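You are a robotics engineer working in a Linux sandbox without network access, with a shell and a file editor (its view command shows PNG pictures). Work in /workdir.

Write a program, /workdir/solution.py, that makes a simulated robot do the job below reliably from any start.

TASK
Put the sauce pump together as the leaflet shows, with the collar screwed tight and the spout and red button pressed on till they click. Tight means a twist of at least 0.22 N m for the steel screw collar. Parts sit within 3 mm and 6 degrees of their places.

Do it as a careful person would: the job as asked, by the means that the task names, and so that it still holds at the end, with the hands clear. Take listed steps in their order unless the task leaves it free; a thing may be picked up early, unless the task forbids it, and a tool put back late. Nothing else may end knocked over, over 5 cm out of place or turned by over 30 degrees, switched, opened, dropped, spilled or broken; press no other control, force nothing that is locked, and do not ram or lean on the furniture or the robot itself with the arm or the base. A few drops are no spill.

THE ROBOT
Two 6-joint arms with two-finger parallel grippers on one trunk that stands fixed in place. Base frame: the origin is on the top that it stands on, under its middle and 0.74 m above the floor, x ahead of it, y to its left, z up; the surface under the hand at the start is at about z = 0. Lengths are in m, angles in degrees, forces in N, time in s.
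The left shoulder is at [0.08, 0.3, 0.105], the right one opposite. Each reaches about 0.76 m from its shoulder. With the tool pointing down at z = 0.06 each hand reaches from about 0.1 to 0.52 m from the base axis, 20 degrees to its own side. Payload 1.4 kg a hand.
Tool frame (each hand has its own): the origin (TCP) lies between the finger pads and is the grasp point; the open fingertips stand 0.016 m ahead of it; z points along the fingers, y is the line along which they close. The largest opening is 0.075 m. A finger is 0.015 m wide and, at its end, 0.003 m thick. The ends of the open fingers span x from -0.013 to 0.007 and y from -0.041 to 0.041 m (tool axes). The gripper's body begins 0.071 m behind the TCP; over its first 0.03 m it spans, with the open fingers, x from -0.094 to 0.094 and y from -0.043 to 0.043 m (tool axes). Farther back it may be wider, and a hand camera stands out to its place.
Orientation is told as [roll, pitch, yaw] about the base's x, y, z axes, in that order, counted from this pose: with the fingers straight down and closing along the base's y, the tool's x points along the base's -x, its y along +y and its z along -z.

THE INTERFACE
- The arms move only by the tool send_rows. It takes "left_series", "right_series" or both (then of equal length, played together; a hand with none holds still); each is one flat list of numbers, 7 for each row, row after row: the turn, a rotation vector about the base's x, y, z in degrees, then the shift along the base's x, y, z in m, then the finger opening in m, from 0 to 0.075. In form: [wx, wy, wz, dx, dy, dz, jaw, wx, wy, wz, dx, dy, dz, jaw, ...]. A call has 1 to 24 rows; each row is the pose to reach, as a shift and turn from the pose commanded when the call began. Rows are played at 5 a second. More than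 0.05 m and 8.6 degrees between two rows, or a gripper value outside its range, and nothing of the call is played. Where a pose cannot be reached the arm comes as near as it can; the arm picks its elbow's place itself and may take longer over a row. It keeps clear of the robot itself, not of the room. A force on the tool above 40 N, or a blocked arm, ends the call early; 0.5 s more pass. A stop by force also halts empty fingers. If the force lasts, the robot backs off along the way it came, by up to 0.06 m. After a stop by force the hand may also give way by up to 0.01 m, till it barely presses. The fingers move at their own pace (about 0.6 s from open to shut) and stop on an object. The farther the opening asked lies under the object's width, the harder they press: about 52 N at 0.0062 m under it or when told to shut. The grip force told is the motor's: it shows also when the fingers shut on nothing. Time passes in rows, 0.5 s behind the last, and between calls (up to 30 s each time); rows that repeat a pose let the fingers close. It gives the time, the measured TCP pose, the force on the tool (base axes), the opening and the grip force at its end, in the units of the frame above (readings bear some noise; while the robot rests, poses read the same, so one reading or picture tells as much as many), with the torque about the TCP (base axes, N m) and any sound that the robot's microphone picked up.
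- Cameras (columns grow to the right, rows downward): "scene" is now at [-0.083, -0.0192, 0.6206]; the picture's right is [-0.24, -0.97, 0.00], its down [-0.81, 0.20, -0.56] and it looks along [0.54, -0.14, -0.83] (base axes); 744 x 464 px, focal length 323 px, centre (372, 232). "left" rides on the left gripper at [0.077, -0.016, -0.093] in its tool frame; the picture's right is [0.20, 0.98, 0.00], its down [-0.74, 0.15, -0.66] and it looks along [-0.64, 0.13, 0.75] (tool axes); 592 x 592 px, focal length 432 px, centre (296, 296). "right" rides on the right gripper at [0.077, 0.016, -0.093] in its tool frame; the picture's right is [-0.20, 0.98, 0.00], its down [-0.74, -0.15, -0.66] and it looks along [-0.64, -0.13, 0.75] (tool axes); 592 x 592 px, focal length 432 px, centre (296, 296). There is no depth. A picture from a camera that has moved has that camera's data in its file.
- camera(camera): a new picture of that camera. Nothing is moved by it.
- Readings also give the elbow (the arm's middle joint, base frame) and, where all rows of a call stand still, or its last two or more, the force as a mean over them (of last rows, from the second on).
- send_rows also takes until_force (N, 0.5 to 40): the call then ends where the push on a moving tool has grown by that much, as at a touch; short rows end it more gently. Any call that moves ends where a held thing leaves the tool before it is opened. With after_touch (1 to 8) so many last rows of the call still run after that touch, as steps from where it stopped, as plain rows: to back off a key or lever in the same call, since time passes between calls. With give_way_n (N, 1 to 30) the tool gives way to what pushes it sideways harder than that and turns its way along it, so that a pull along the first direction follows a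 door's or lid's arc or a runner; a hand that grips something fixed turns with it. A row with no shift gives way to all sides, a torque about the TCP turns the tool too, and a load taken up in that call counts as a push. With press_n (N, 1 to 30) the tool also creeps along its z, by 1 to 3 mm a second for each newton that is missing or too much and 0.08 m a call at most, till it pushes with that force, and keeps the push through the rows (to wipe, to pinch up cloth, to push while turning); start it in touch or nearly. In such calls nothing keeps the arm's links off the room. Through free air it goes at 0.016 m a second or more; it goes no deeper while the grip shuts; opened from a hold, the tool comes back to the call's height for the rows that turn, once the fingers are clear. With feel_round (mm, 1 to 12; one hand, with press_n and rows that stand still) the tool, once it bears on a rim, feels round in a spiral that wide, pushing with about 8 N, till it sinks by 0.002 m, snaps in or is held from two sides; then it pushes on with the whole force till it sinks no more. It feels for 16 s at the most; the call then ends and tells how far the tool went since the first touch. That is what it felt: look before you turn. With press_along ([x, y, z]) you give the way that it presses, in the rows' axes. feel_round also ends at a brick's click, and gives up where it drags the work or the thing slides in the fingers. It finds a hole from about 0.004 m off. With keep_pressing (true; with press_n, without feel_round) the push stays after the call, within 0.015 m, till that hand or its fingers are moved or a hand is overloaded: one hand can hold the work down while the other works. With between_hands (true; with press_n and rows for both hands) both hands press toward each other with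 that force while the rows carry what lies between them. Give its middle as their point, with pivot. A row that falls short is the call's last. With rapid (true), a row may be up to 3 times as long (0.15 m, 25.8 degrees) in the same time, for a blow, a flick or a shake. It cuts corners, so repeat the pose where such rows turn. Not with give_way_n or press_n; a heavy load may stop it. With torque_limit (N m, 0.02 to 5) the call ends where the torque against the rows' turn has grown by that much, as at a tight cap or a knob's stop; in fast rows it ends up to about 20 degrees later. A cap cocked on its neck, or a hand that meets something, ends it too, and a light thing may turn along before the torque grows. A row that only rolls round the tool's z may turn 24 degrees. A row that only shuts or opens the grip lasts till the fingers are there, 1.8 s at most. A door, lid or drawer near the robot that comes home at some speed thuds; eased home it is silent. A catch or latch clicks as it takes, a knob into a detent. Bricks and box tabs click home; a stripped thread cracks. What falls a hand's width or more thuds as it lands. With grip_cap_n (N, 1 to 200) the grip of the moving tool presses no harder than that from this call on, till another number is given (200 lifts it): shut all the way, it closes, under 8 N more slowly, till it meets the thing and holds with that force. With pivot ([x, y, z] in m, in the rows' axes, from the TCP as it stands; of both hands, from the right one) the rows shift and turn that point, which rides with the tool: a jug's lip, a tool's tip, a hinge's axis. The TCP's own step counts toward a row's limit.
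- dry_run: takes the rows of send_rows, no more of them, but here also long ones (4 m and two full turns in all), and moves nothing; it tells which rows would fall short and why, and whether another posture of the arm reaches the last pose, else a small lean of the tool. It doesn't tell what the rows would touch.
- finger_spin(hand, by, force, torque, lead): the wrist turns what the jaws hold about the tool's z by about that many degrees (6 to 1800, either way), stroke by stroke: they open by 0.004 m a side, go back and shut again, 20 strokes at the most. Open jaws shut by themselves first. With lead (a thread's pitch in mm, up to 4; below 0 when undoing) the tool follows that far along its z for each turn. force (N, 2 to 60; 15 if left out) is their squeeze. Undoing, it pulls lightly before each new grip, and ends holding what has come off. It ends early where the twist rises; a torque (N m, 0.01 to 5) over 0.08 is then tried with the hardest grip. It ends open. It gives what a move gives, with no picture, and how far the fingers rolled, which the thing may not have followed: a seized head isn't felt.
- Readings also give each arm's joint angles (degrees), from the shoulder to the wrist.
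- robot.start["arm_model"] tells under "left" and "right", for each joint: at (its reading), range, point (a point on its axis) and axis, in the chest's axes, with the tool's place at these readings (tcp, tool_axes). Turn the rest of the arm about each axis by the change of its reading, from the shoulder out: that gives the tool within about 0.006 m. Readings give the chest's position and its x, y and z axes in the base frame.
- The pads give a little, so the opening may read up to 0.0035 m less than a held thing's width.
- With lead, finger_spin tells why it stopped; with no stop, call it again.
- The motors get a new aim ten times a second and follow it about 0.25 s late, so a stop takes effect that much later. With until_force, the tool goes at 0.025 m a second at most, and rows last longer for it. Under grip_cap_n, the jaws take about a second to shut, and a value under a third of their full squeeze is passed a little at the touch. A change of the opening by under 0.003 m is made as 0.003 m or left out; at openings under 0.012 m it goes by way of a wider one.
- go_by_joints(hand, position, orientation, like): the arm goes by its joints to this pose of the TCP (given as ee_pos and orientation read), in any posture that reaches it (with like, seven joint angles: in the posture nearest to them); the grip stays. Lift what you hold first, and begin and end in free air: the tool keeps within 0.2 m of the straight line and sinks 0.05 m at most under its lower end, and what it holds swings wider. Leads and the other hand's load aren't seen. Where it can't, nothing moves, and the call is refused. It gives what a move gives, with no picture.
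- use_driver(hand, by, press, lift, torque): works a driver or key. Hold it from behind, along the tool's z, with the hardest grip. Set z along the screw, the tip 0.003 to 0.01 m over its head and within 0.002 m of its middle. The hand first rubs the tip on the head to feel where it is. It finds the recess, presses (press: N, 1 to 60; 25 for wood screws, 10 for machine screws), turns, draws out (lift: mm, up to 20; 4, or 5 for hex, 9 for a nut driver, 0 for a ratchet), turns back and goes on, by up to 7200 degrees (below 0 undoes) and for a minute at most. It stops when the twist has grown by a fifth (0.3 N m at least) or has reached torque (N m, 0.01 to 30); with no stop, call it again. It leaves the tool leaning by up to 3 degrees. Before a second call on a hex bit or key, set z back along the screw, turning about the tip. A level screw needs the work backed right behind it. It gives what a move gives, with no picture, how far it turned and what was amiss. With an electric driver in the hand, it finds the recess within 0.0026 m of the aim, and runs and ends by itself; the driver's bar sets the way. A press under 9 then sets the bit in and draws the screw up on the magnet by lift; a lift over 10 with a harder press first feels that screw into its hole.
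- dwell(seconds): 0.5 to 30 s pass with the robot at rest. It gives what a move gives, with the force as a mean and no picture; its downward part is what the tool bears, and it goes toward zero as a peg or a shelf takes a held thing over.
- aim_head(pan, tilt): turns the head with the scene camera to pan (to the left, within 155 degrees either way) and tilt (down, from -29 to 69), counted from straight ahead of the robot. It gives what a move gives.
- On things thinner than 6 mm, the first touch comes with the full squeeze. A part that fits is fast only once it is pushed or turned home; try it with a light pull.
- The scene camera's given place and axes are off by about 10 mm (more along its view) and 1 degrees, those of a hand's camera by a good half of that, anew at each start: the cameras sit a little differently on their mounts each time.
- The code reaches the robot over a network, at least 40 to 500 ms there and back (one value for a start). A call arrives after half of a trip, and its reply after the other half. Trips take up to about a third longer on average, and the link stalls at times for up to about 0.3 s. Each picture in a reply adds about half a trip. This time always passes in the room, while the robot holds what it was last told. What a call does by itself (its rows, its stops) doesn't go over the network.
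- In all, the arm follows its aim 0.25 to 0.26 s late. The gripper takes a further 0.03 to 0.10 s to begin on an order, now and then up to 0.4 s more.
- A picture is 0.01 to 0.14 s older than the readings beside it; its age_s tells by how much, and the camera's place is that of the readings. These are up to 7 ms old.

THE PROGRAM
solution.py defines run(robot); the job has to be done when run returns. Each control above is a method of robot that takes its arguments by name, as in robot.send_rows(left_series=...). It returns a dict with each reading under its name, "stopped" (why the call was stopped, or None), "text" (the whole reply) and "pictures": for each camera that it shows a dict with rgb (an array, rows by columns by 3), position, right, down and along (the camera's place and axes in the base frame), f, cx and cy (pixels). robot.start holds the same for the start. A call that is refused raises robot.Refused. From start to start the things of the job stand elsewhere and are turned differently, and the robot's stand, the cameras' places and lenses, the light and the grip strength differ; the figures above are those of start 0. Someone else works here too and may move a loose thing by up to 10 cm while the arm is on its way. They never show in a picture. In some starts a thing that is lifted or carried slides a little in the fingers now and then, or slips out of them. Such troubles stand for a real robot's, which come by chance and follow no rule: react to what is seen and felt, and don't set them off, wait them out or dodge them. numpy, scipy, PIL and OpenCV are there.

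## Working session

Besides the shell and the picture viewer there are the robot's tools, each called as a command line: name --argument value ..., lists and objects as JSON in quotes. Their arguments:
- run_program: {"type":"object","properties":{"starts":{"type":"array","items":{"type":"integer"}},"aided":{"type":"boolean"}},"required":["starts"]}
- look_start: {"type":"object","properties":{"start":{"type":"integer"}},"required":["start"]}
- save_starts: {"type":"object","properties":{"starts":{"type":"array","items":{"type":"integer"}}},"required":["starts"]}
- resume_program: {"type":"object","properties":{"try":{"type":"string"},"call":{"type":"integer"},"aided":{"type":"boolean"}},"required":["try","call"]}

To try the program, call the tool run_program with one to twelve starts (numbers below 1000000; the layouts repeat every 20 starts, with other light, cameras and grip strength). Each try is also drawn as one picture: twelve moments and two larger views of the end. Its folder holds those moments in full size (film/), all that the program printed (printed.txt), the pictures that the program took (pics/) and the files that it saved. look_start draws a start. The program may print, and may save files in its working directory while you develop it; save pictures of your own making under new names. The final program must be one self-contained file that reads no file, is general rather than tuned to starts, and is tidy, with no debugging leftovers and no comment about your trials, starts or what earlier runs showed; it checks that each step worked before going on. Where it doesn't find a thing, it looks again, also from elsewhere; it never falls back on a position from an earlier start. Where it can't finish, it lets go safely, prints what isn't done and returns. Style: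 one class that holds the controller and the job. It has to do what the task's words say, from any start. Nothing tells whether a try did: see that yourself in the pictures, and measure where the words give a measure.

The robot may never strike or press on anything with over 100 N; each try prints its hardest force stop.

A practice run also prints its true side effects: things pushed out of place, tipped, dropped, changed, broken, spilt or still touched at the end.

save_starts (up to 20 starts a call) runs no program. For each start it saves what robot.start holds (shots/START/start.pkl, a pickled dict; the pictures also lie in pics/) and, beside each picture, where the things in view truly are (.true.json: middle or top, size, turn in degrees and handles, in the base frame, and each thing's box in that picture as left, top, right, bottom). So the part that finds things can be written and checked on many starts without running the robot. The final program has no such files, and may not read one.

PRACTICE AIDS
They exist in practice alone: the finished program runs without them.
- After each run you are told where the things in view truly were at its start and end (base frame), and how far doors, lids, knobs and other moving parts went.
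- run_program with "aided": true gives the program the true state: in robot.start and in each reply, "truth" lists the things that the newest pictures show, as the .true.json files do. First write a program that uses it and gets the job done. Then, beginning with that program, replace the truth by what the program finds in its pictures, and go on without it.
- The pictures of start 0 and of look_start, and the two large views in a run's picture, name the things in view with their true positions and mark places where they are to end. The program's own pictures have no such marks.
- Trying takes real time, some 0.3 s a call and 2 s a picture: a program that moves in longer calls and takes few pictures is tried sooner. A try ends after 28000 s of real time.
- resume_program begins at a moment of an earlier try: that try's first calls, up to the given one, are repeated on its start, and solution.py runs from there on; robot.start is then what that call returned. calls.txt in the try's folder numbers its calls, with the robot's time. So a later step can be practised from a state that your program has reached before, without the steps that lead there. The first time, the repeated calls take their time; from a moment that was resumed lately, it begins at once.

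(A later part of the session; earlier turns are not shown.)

run_program --starts '[3,7,17,19,6,11,8,15,16,18]' --aided true

```text
start 3: the program ran to its end; ended at 893 s after 471 calls; force stops 0; side effects: none; picture: runs/034_start3/film.png
truly, at the start (base frame, m): steel pump jar middle [0.138, -0.02, 0.066], turned -33.0 degrees; black pump lid middle [0.363, 0.108, 0.029], turned -109.0 degrees; white pump barrel middle [0.209, 0.194, 0.065], turned 92.0 degrees; steel valve ball middle [0.212, 0.1, 0.03], turned -90.0 degrees; steel spring middle [0.409, 0.244, 0.04], turned -105.0 degrees; blue piston middle [0.336, -0.117, 0.052], turned -175.0 degrees; steel screw collar middle [0.373, -0.292, 0.025], turned -151.0 degrees; black pump spout middle [0.189, -0.309, 0.029], turned 106.0 degrees; red push button middle [0.218, -0.151, 0.02], turned -112.0 degrees; sauce pump leaflet middle [0.565, -0.121, 0.133], turned -88.0 degrees; ball rest middle [0.212, 0.1, 0.018], turned -90.0 degrees; green prep board middle [0.287, -0.049, 0.006], turned -90.0 degrees
truly, at the end (base frame, m): steel pump jar middle [0.265, -0.021, 0.068], turned -3.0 degrees; black pump lid middle [0.265, -0.021, 0.133], turned 175.0 degrees; blue piston middle [0.265, -0.021, 0.17], turned 176.0 degrees; steel screw collar middle [0.265, -0.021, 0.15], turned -81.0 degrees; black pump spout middle [0.262, -0.052, 0.213], turned -5.0 degrees; red push button middle [0.265, -0.021, 0.23], turned -135.0 degrees; sauce pump leaflet middle [0.565, -0.121, 0.133], turned -88.0 degrees; ball rest middle [0.212, 0.1, 0.018], turned -91.0 degrees; green prep board middle [0.287, -0.049, 0.006], turned -90.0 degrees
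Trouble with the lid: the lid slipped out of the left hand
Trouble with the collar: the collar slipped out of the right hand
The pump is put together.

start 7: the program ran to its end; ended at 876 s after 472 calls; force stops 0; side effects: none; picture: runs/034_start7/film.png
truly, at the start (base frame, m): steel pump jar middle [0.179, -0.092, 0.068], turned -175.0 degrees; black pump lid middle [0.358, 0.046, 0.029], turned -84.0 degrees; white pump barrel middle [0.328, 0.166, 0.065], turned -55.0 degrees; steel valve ball middle [0.215, 0.04, 0.03], turned -90.0 degrees; steel spring middle [0.458, 0.155, 0.011], turned -90.0 degrees; blue piston middle [0.46, -0.069, 0.031], turned -128.0 degrees; steel screw collar middle [0.303, -0.437, 0.025], turned 20.0 degrees; red push button middle [0.152, -0.214, 0.016], turned 140.0 degrees; green prep board middle [0.29, -0.11, 0.006], turned -90.0 degrees; sauce pump leaflet middle [0.567, -0.1, 0.133], turned -93.0 degrees; ball rest middle [0.215, 0.04, 0.018], turned -90.0 degrees
truly, at the end (base frame, m): steel pump jar middle [0.228, 0.139, 0.068], turned 149.0 degrees; black pump lid middle [0.227, 0.14, 0.133], turned -33.0 degrees; blue piston middle [0.227, 0.139, 0.17], turned 104.0 degrees; steel screw collar middle [0.227, 0.14, 0.15], turned 71.0 degrees; black pump spout middle [0.144, -0.35, 0.017], turned 172.0 degrees; red push button middle [0.152, -0.214, 0.016], turned 140.0 degrees; green prep board middle [0.29, -0.11, 0.006], turned -90.0 degrees; sauce pump leaflet middle [0.569, -0.1, 0.133], turned -94.0 degrees; ball rest middle [0.212, 0.046, 0.018], turned -87.0 degrees
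Trouble with the lid: the right hand finds no free way
Trouble with the lid: the lid slipped out of the right hand
Trouble with the piston: the piston doesn't show over the pump
Trouble with the piston: the piston slipped out of the right hand
Trouble with the spout: no hand can get at the spout
Trouble with the spout: no hand can get at the spout
Trouble with the spout: no hand can get at the spout
Trouble with the spout: no hand can get at the spout
Trouble with the spout: no hand can get at the spout
Trouble with the spout: no hand can get at the spout
Trouble with the spout: no hand can get at the spout
Trouble with the spout: no hand can get at the spout
Not done: spout, button

start 17: the program ran to its end; ended at 871 s after 452 calls; force stops 0; side effects: none; picture: runs/034_start17/film.png
truly, at the start (base frame, m): steel pump jar middle [0.178, -0.012, 0.068], turned -90.0 degrees; black pump lid middle [0.332, 0.13, 0.029], turned -11.0 degrees; white pump barrel middle [0.479, 0.31, 0.017], turned -80.0 degrees; steel valve ball middle [0.215, 0.14, 0.03], turned -90.0 degrees; steel spring middle [0.29, 0.364, 0.04], turned -157.0 degrees; blue piston middle [0.348, -0.049, 0.052], turned -122.0 degrees; steel screw collar middle [0.375, -0.294, 0.025], turned 70.0 degrees; black pump spout middle [0.212, -0.272, 0.029], turned 100.0 degrees; red push button middle [0.153, 0.163, 0.016], turned 72.0 degrees; ball rest middle [0.215, 0.14, 0.018], turned -90.0 degrees; sauce pump leaflet middle [0.551, 0.01, 0.133], turned -88.0 degrees; green prep board middle [0.29, -0.01, 0.006], turned -90.0 degrees
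truly, at the end (base frame, m): steel pump jar middle [0.257, 0.007, 0.068], turned -4.0 degrees; black pump lid middle [0.257, 0.007, 0.133], turned -6.0 degrees; blue piston middle [0.257, 0.008, 0.17], turned -177.0 degrees; steel screw collar middle [0.257, 0.007, 0.15], turned 103.0 degrees; black pump spout middle [0.253, -0.023, 0.213], turned -7.0 degrees; red push button middle [0.256, 0.008, 0.23], turned -36.0 degrees; ball rest middle [0.214, 0.14, 0.018], turned -90.0 degrees
The pump is put together.

start 19: the program ran to its end; ended at 914 s after 503 calls; force stops 0; side effects: none; picture: runs/034_start19/film.png
truly, at the start (base frame, m): steel pump jar middle [0.212, -0.07, 0.068], turned 30.0 degrees; black pump lid middle [0.419, 0.095, 0.029], turned -143.0 degrees; white pump barrel middle [0.153, 0.065, 0.017], turned -111.0 degrees; steel valve ball middle [0.265, 0.04, 0.03], turned -90.0 degrees; steel spring middle [0.369, 0.304, 0.011], turned -180.0 degrees; blue piston middle [0.425, -0.151, 0.052], turned 175.0 degrees; steel screw collar middle [0.43, -0.403, 0.025], turned -173.0 degrees; black pump spout middle [0.238, -0.388, 0.029], turned 92.0 degrees; red push button middle [0.363, -0.443, 0.02], turned 77.0 degrees; green prep board middle [0.34, -0.11, 0.006], turned -90.0 degrees; sauce pump leaflet middle [0.61, -0.11, 0.133], turned -90.0 degrees; ball rest middle [0.265, 0.04, 0.018], turned -90.0 degrees
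truly, at the end (base frame, m): steel pump jar middle [0.281, -0.067, 0.068], turned 28.0 degrees; black pump lid middle [0.281, -0.067, 0.133], turned -154.0 degrees; blue piston middle [0.282, -0.067, 0.17], turned -168.0 degrees; steel screw collar middle [0.281, -0.067, 0.15], turned -145.0 degrees; black pump spout middle [0.296, -0.095, 0.213], turned 28.0 degrees; red push button middle [0.282, -0.067, 0.23], turned 163.0 degrees; green prep board middle [0.34, -0.11, 0.006], turned -90.0 degrees; ball rest middle [0.267, 0.04, 0.018], turned -90.0 degrees; sauce pump leaflet middle [0.61, -0.11, 0.133], turned -90.0 degrees
Trouble with the barrel: the barrel doesn't show clearly
Trouble with the barrel: the left hand missed the barrel
Trouble with the barrel: the left hand missed the barrel
Trouble with the barrel: the left hand missed the barrel
The pump is put together.

start 6: the program ran to its end; ended at 918 s after 507 calls; force stops 0; side effects: none; picture: runs/034_start6/film.png
truly, at the start (base frame, m): steel pump jar middle [0.381, -0.237, 0.068], turned -178.0 degrees; black pump lid middle [0.335, 0.155, 0.029], turned -90.0 degrees; white pump barrel middle [0.395, 0.325, 0.065], turned -24.0 degrees; steel valve ball middle [0.215, 0.14, 0.03], turned -90.0 degrees; steel spring middle [0.32, 0.367, 0.04], turned -167.0 degrees; blue piston middle [0.389, -0.009, 0.052], turned -79.0 degrees; steel screw collar middle [0.148, -0.045, 0.021], turned 92.0 degrees; black pump spout middle [0.281, -0.368, 0.029], turned 5.0 degrees; red push button middle [0.215, 0.193, 0.02], turned 179.0 degrees; ball rest middle [0.215, 0.14, 0.018], turned -90.0 degrees; sauce pump leaflet middle [0.56, -0.01, 0.133], turned -90.0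 degrees; green prep board middle [0.29, -0.01, 0.006], turned -90.0 degrees
truly, at the end (base frame, m): steel pump jar middle [0.278, 0.007, 0.068], turned 148.0 degrees; black pump lid middle [0.278, 0.007, 0.133], turned 146.0 degrees; blue piston middle [0.278, 0.007, 0.17], turned -131.0 degrees; steel screw collar middle [0.278, 0.007, 0.15], turned -26.0 degrees; black pump spout middle [0.296, 0.032, 0.213], turned 145.0 degrees; red push button middle [0.278, 0.007, 0.23], turned -147.0 degrees; ball rest middle [0.215, 0.139, 0.018], turned -86.0 degrees; green prep board middle [0.29, -0.01, 0.006], turned -90.0 degrees
Trouble with the lid: the lid won't go into its place
Trouble with the spout: the spout can't be found
The pump is put together.

start 11: the program ran to its end; ended at 850 s after 448 calls; force stops 0; side effects: none; picture: runs/034_start11/film.png
truly, at the start (base frame, m): steel pump jar middle [0.215, -0.038, 0.068], turned 101.0 degrees; black pump lid middle [0.39, -0.072, 0.029], turned 95.0 degrees; white pump barrel middle [0.349, 0.162, 0.065], turned 38.0 degrees; steel valve ball middle [0.261, 0.07, 0.03], turned -90.0 degrees; steel spring middle [0.401, 0.259, 0.04], turned -178.0 degrees; blue piston middle [0.449, -0.232, 0.052], turned 69.0 degrees; steel screw collar middle [0.464, -0.353, 0.025], turned 59.0 degrees; black pump spout middle [0.325, -0.419, 0.029], turned 71.0 degrees; red push button middle [0.222, -0.304, 0.02], turned -112.0 degrees; green prep board middle [0.336, -0.08, 0.006], turned -90.0 degrees; ball rest middle [0.261, 0.07, 0.018], turned -90.0 degrees; sauce pump leaflet middle [0.609, -0.065, 0.133], turned -88.0 degrees
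truly, at the end (base frame, m): steel pump jar middle [0.268, -0.066, 0.068], turned 82.0 degrees; black pump lid middle [0.268, -0.066, 0.133], turned 80.0 degrees; blue piston middle [0.268, -0.067, 0.17], turned 93.0 degrees; steel screw collar middle [0.268, -0.066, 0.15], turned 86.0 degrees; black pump spout middle [0.299, -0.073, 0.213], turned 78.0 degrees; red push button middle [0.268, -0.067, 0.23], turned -93.0 degrees; green prep board middle [0.336, -0.08, 0.006], turned -90.0 degrees; ball rest middle [0.266, 0.07, 0.018], turned -83.0 degrees; sauce pump leaflet middle [0.609, -0.065, 0.133], turned -88.0 degrees
The pump is put together.

start 8: the program ran to its end; ended at 976 s after 590 calls; force stops 0; side effects: none; picture: runs/034_start8/film.png
truly, at the start (base frame, m): steel pump jar middle [0.144, -0.034, 0.066], turned 46.0 degrees; black pump lid middle [0.335, 0.105, 0.029], turned -90.0 degrees; white pump barrel middle [0.178, 0.179, 0.065], turned -28.0 degrees; steel valve ball middle [0.215, 0.09, 0.03], turned -90.0 degrees; steel spring middle [0.281, 0.316, 0.04], turned -54.0 degrees; blue piston middle [0.328, -0.214, 0.052], turned -95.0 degrees; steel screw collar middle [0.398, -0.324, 0.025], turned 144.0 degrees; black pump spout middle [0.292, -0.39, 0.029], turned 56.0 degrees; red push button middle [0.278, -0.023, 0.02], turned 29.0 degrees; green prep board middle [0.29, -0.06, 0.006], turned -90.0 degrees; ball rest middle [0.215, 0.09, 0.018], turned -90.0 degrees; sauce pump leaflet middle [0.546, 0.023, 0.133], turned -86.0 degrees
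truly, at the end (base frame, m): steel pump jar middle [0.362, -0.11, 0.068], turned -9.0 degrees; black pump lid middle [0.362, -0.11, 0.133], turned 169.0 degrees; blue piston middle [0.362, -0.11, 0.17], turned -114.0 degrees; steel screw collar middle [0.362, -0.11, 0.15], turned 151.0 degrees; black pump spout middle [0.357, -0.14, 0.213], turned -9.0 degrees; red push button middle [0.362, -0.11, 0.23], turned 87.0 degrees; ball rest middle [0.215, 0.082, 0.018], turned -106.0 degrees; green prep board middle [0.291, -0.06, 0.006], turned -90.0 degrees; sauce pump leaflet middle [0.546, 0.023, 0.133], turned -86.0 degrees
Trouble with the ball: the ball slipped out of the left hand
Trouble with the ball: the ball can't be found
Trouble with the ball: the ball can't be found
Trouble with the button: the right hand missed the button
The pump is put together.

start 15: the program ran to its end; ended at 793 s after 476 calls; force stops 0; side effects: none; picture: runs/034_start15/film.png
truly, at the start (base frame, m): steel pump jar middle [0.249, -0.023, 0.068], turned -16.0 degrees; black pump lid middle [0.358, 0.223, 0.029], turned 179.0 degrees; white pump barrel middle [0.347, 0.392, 0.065], turned -145.0 degrees; steel valve ball middle [0.255, 0.194, 0.03], turned -87.0 degrees; steel spring middle [0.444, 0.396, 0.04], turned 49.0 degrees; blue piston middle [0.404, 0.1, 0.052], turned -31.0 degrees; steel screw collar middle [0.286, -0.149, 0.025], turned -40.0 degrees; black pump spout middle [0.31, -0.241, 0.029], turned -62.0 degrees; red push button middle [0.206, -0.132, 0.016], turned 88.0 degrees; ball rest middle [0.255, 0.194, 0.018], turned -87.0 degrees; green prep board middle [0.336, 0.047, 0.006], turned -87.0 degrees; sauce pump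 leaflet middle [0.6, 0.036, 0.133], turned -90.0 degrees
truly, at the end (base frame, m): steel pump jar middle [0.249, -0.022, 0.068], turned -18.0 degrees; black pump lid middle [0.249, -0.022, 0.133], turned 160.0 degrees; blue piston middle [0.25, -0.022, 0.17], turned -57.0 degrees; steel screw collar middle [0.249, -0.022, 0.15], turned -51.0 degrees; black pump spout middle [0.24, -0.052, 0.213], turned -18.0 degrees; red push button middle [0.25, -0.022, 0.23], turned 125.0 degrees; ball rest middle [0.255, 0.195, 0.018], turned -88.0 degrees; green prep board middle [0.336, 0.047, 0.006], turned -87.0 degrees
The pump is put together.

start 16: the program ran to its end; ended at 926 s after 425 calls; force stops 0; side effects: none; picture: runs/034_start16/film.png
truly, at the start (base frame, m): steel pump jar middle [0.322, -0.08, 0.068], turned -52.0 degrees; black pump lid middle [0.396, 0.087, 0.029], turned 158.0 degrees; white pump barrel middle [0.401, 0.294, 0.065], turned -69.0 degrees; steel valve ball middle [0.265, 0.09, 0.03], turned -90.0 degrees; steel spring middle [0.215, 0.134, 0.04], turned 18.0 degrees; blue piston middle [0.44, -0.181, 0.052], turned -54.0 degrees; steel screw collar middle [0.37, -0.391, 0.025], turned 122.0 degrees; black pump spout middle [0.173, -0.338, 0.02], turned -115.0 degrees; red push button middle [0.203, -0.161, 0.016], turned 31.0 degrees; ball rest middle [0.265, 0.09, 0.018], turned -90.0 degrees; green prep board middle [0.34, -0.06, 0.006], turned -90.0 degrees; sauce pump leaflet middle [0.611, 0.07, 0.133], turned -84.0 degrees
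truly, at the end (base frame, m): steel pump jar middle [0.322, -0.08, 0.068], turned -52.0 degrees; black pump lid middle [0.323, -0.08, 0.133], turned 129.0 degrees; white pump barrel middle [0.323, -0.08, 0.106], turned -131.0 degrees; steel valve ball middle [0.265, 0.09, 0.03], turned -90.0 degrees; steel spring middle [0.215, 0.134, 0.04], turned 18.0 degrees; blue piston middle [0.44, -0.181, 0.052], turned -54.0 degrees; steel screw collar middle [0.37, -0.391, 0.025], turned 122.0 degrees; black pump spout middle [0.173, -0.338, 0.02], turned -115.0 degrees; red push button middle [0.203, -0.161, 0.016], turned 31.0 degrees; ball rest middle [0.265, 0.09, 0.018], turned -90.0 degrees; green prep board middle [0.34, -0.06, 0.006], turned -90.0 degrees
Trouble with the lid: the lid won't go into its place
Trouble with the ball: the ball can't be found
Trouble with the ball: the ball can't be found
Trouble with the ball: the ball can't be found
Trouble with the ball: the ball can't be found
Trouble with the ball: the ball can't be found
Trouble with the ball: the ball can't be found
Trouble with the ball: the ball can't be found
Trouble with the ball: the ball can't be found
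Not done: ball, spring, piston, collar, spout, button

start 18: the program ran to its end; ended at 775 s after 374 calls; force stops 0; side effects: none; picture: runs/034_start18/film.png
truly, at the start (base frame, m): steel pump jar middle [0.324, -0.021, 0.068], turned -100.0 degrees; black pump lid middle [0.431, 0.159, 0.029], turned -100.0 degrees; white pump barrel middle [0.309, 0.207, 0.065], turned -93.0 degrees; steel valve ball middle [0.265, 0.14, 0.03], turned -90.0 degrees; steel spring middle [0.506, 0.257, 0.011], turned -90.0 degrees; blue piston middle [0.34, -0.137, 0.052], turned -138.0 degrees; steel screw collar middle [0.396, -0.291, 0.025], turned -167.0 degrees; black pump spout middle [0.334, -0.251, 0.029], turned 174.0 degrees; red push button middle [0.233, -0.136, 0.02], turned 88.0 degrees; ball rest middle [0.265, 0.14, 0.018], turned -90.0 degrees; green prep board middle [0.34, -0.01, 0.006], turned -90.0 degrees; sauce pump leaflet middle [0.617, 0.016, 0.133], turned -91.0 degrees
truly, at the end (base frame, m): steel pump jar middle [0.322, -0.019, 0.068], turned -106.0 degrees; black pump lid middle [0.322, -0.018, 0.133], turned -108.0 degrees; blue piston middle [0.322, -0.019, 0.17], turned -148.0 degrees; steel screw collar middle [0.322, -0.018, 0.15], turned -148.0 degrees; black pump spout middle [0.293, -0.009, 0.213], turned -108.0 degrees; red push button middle [0.322, -0.019, 0.23], turned 108.0 degrees; ball rest middle [0.267, 0.142, 0.017], turned -90.0 degrees; green prep board middle [0.34, -0.01, 0.006], turned -90.0 degrees
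The pump is put together.
```

```bash
cd /workdir && ls && wc -l src/*.py && ls runs | tail -30
```

```text
__pycache__
build.py
cams.pkl
cams2.pkl
core.py
data.py
dev.py
devlog.py
dv.sh
ed.py
exp
exp0.py
fing.pkl
fing.py
kin.py
lg.py
mk.sh
mon.sh
mon.txt
mont.py
pics
rp.py
runs
sh.pkl
sh.py
shots
solution.py
src
start0
t1.py
t2.py
t3.py
t4.py
t5.py
t6.py
t7.py
t_cal.py
t_find.py
t_mount.py
t_noz.py
t_plan.py
t_servo.py
t_slip.py
t_x.py
t_y.py
t_z.py
tr.py
v
vis0.py
viz.py
  407 src/a_geom.py
  383 src/b_vision.py
  151 src/c_motion.py
  263 src/d_see.py
  154 src/e_plan.py
  100 src/f_job.py
  142 src/g_parts.py
  233 src/h_job.py
 1833 total
022_start10
022_start12
023_start14
024_start14
025_start14
026_start14
027_start14
028_start14
029_start14
030_start10
030_start12
030_start2
031_start0
031_start1
031_start13
031_start4
031_start5
031_start9
032_start13
033_start3
034_start11
034_start15
034_start16
034_start17
034_start18
034_start19
034_start3
034_start6
034_start7
034_start8
```

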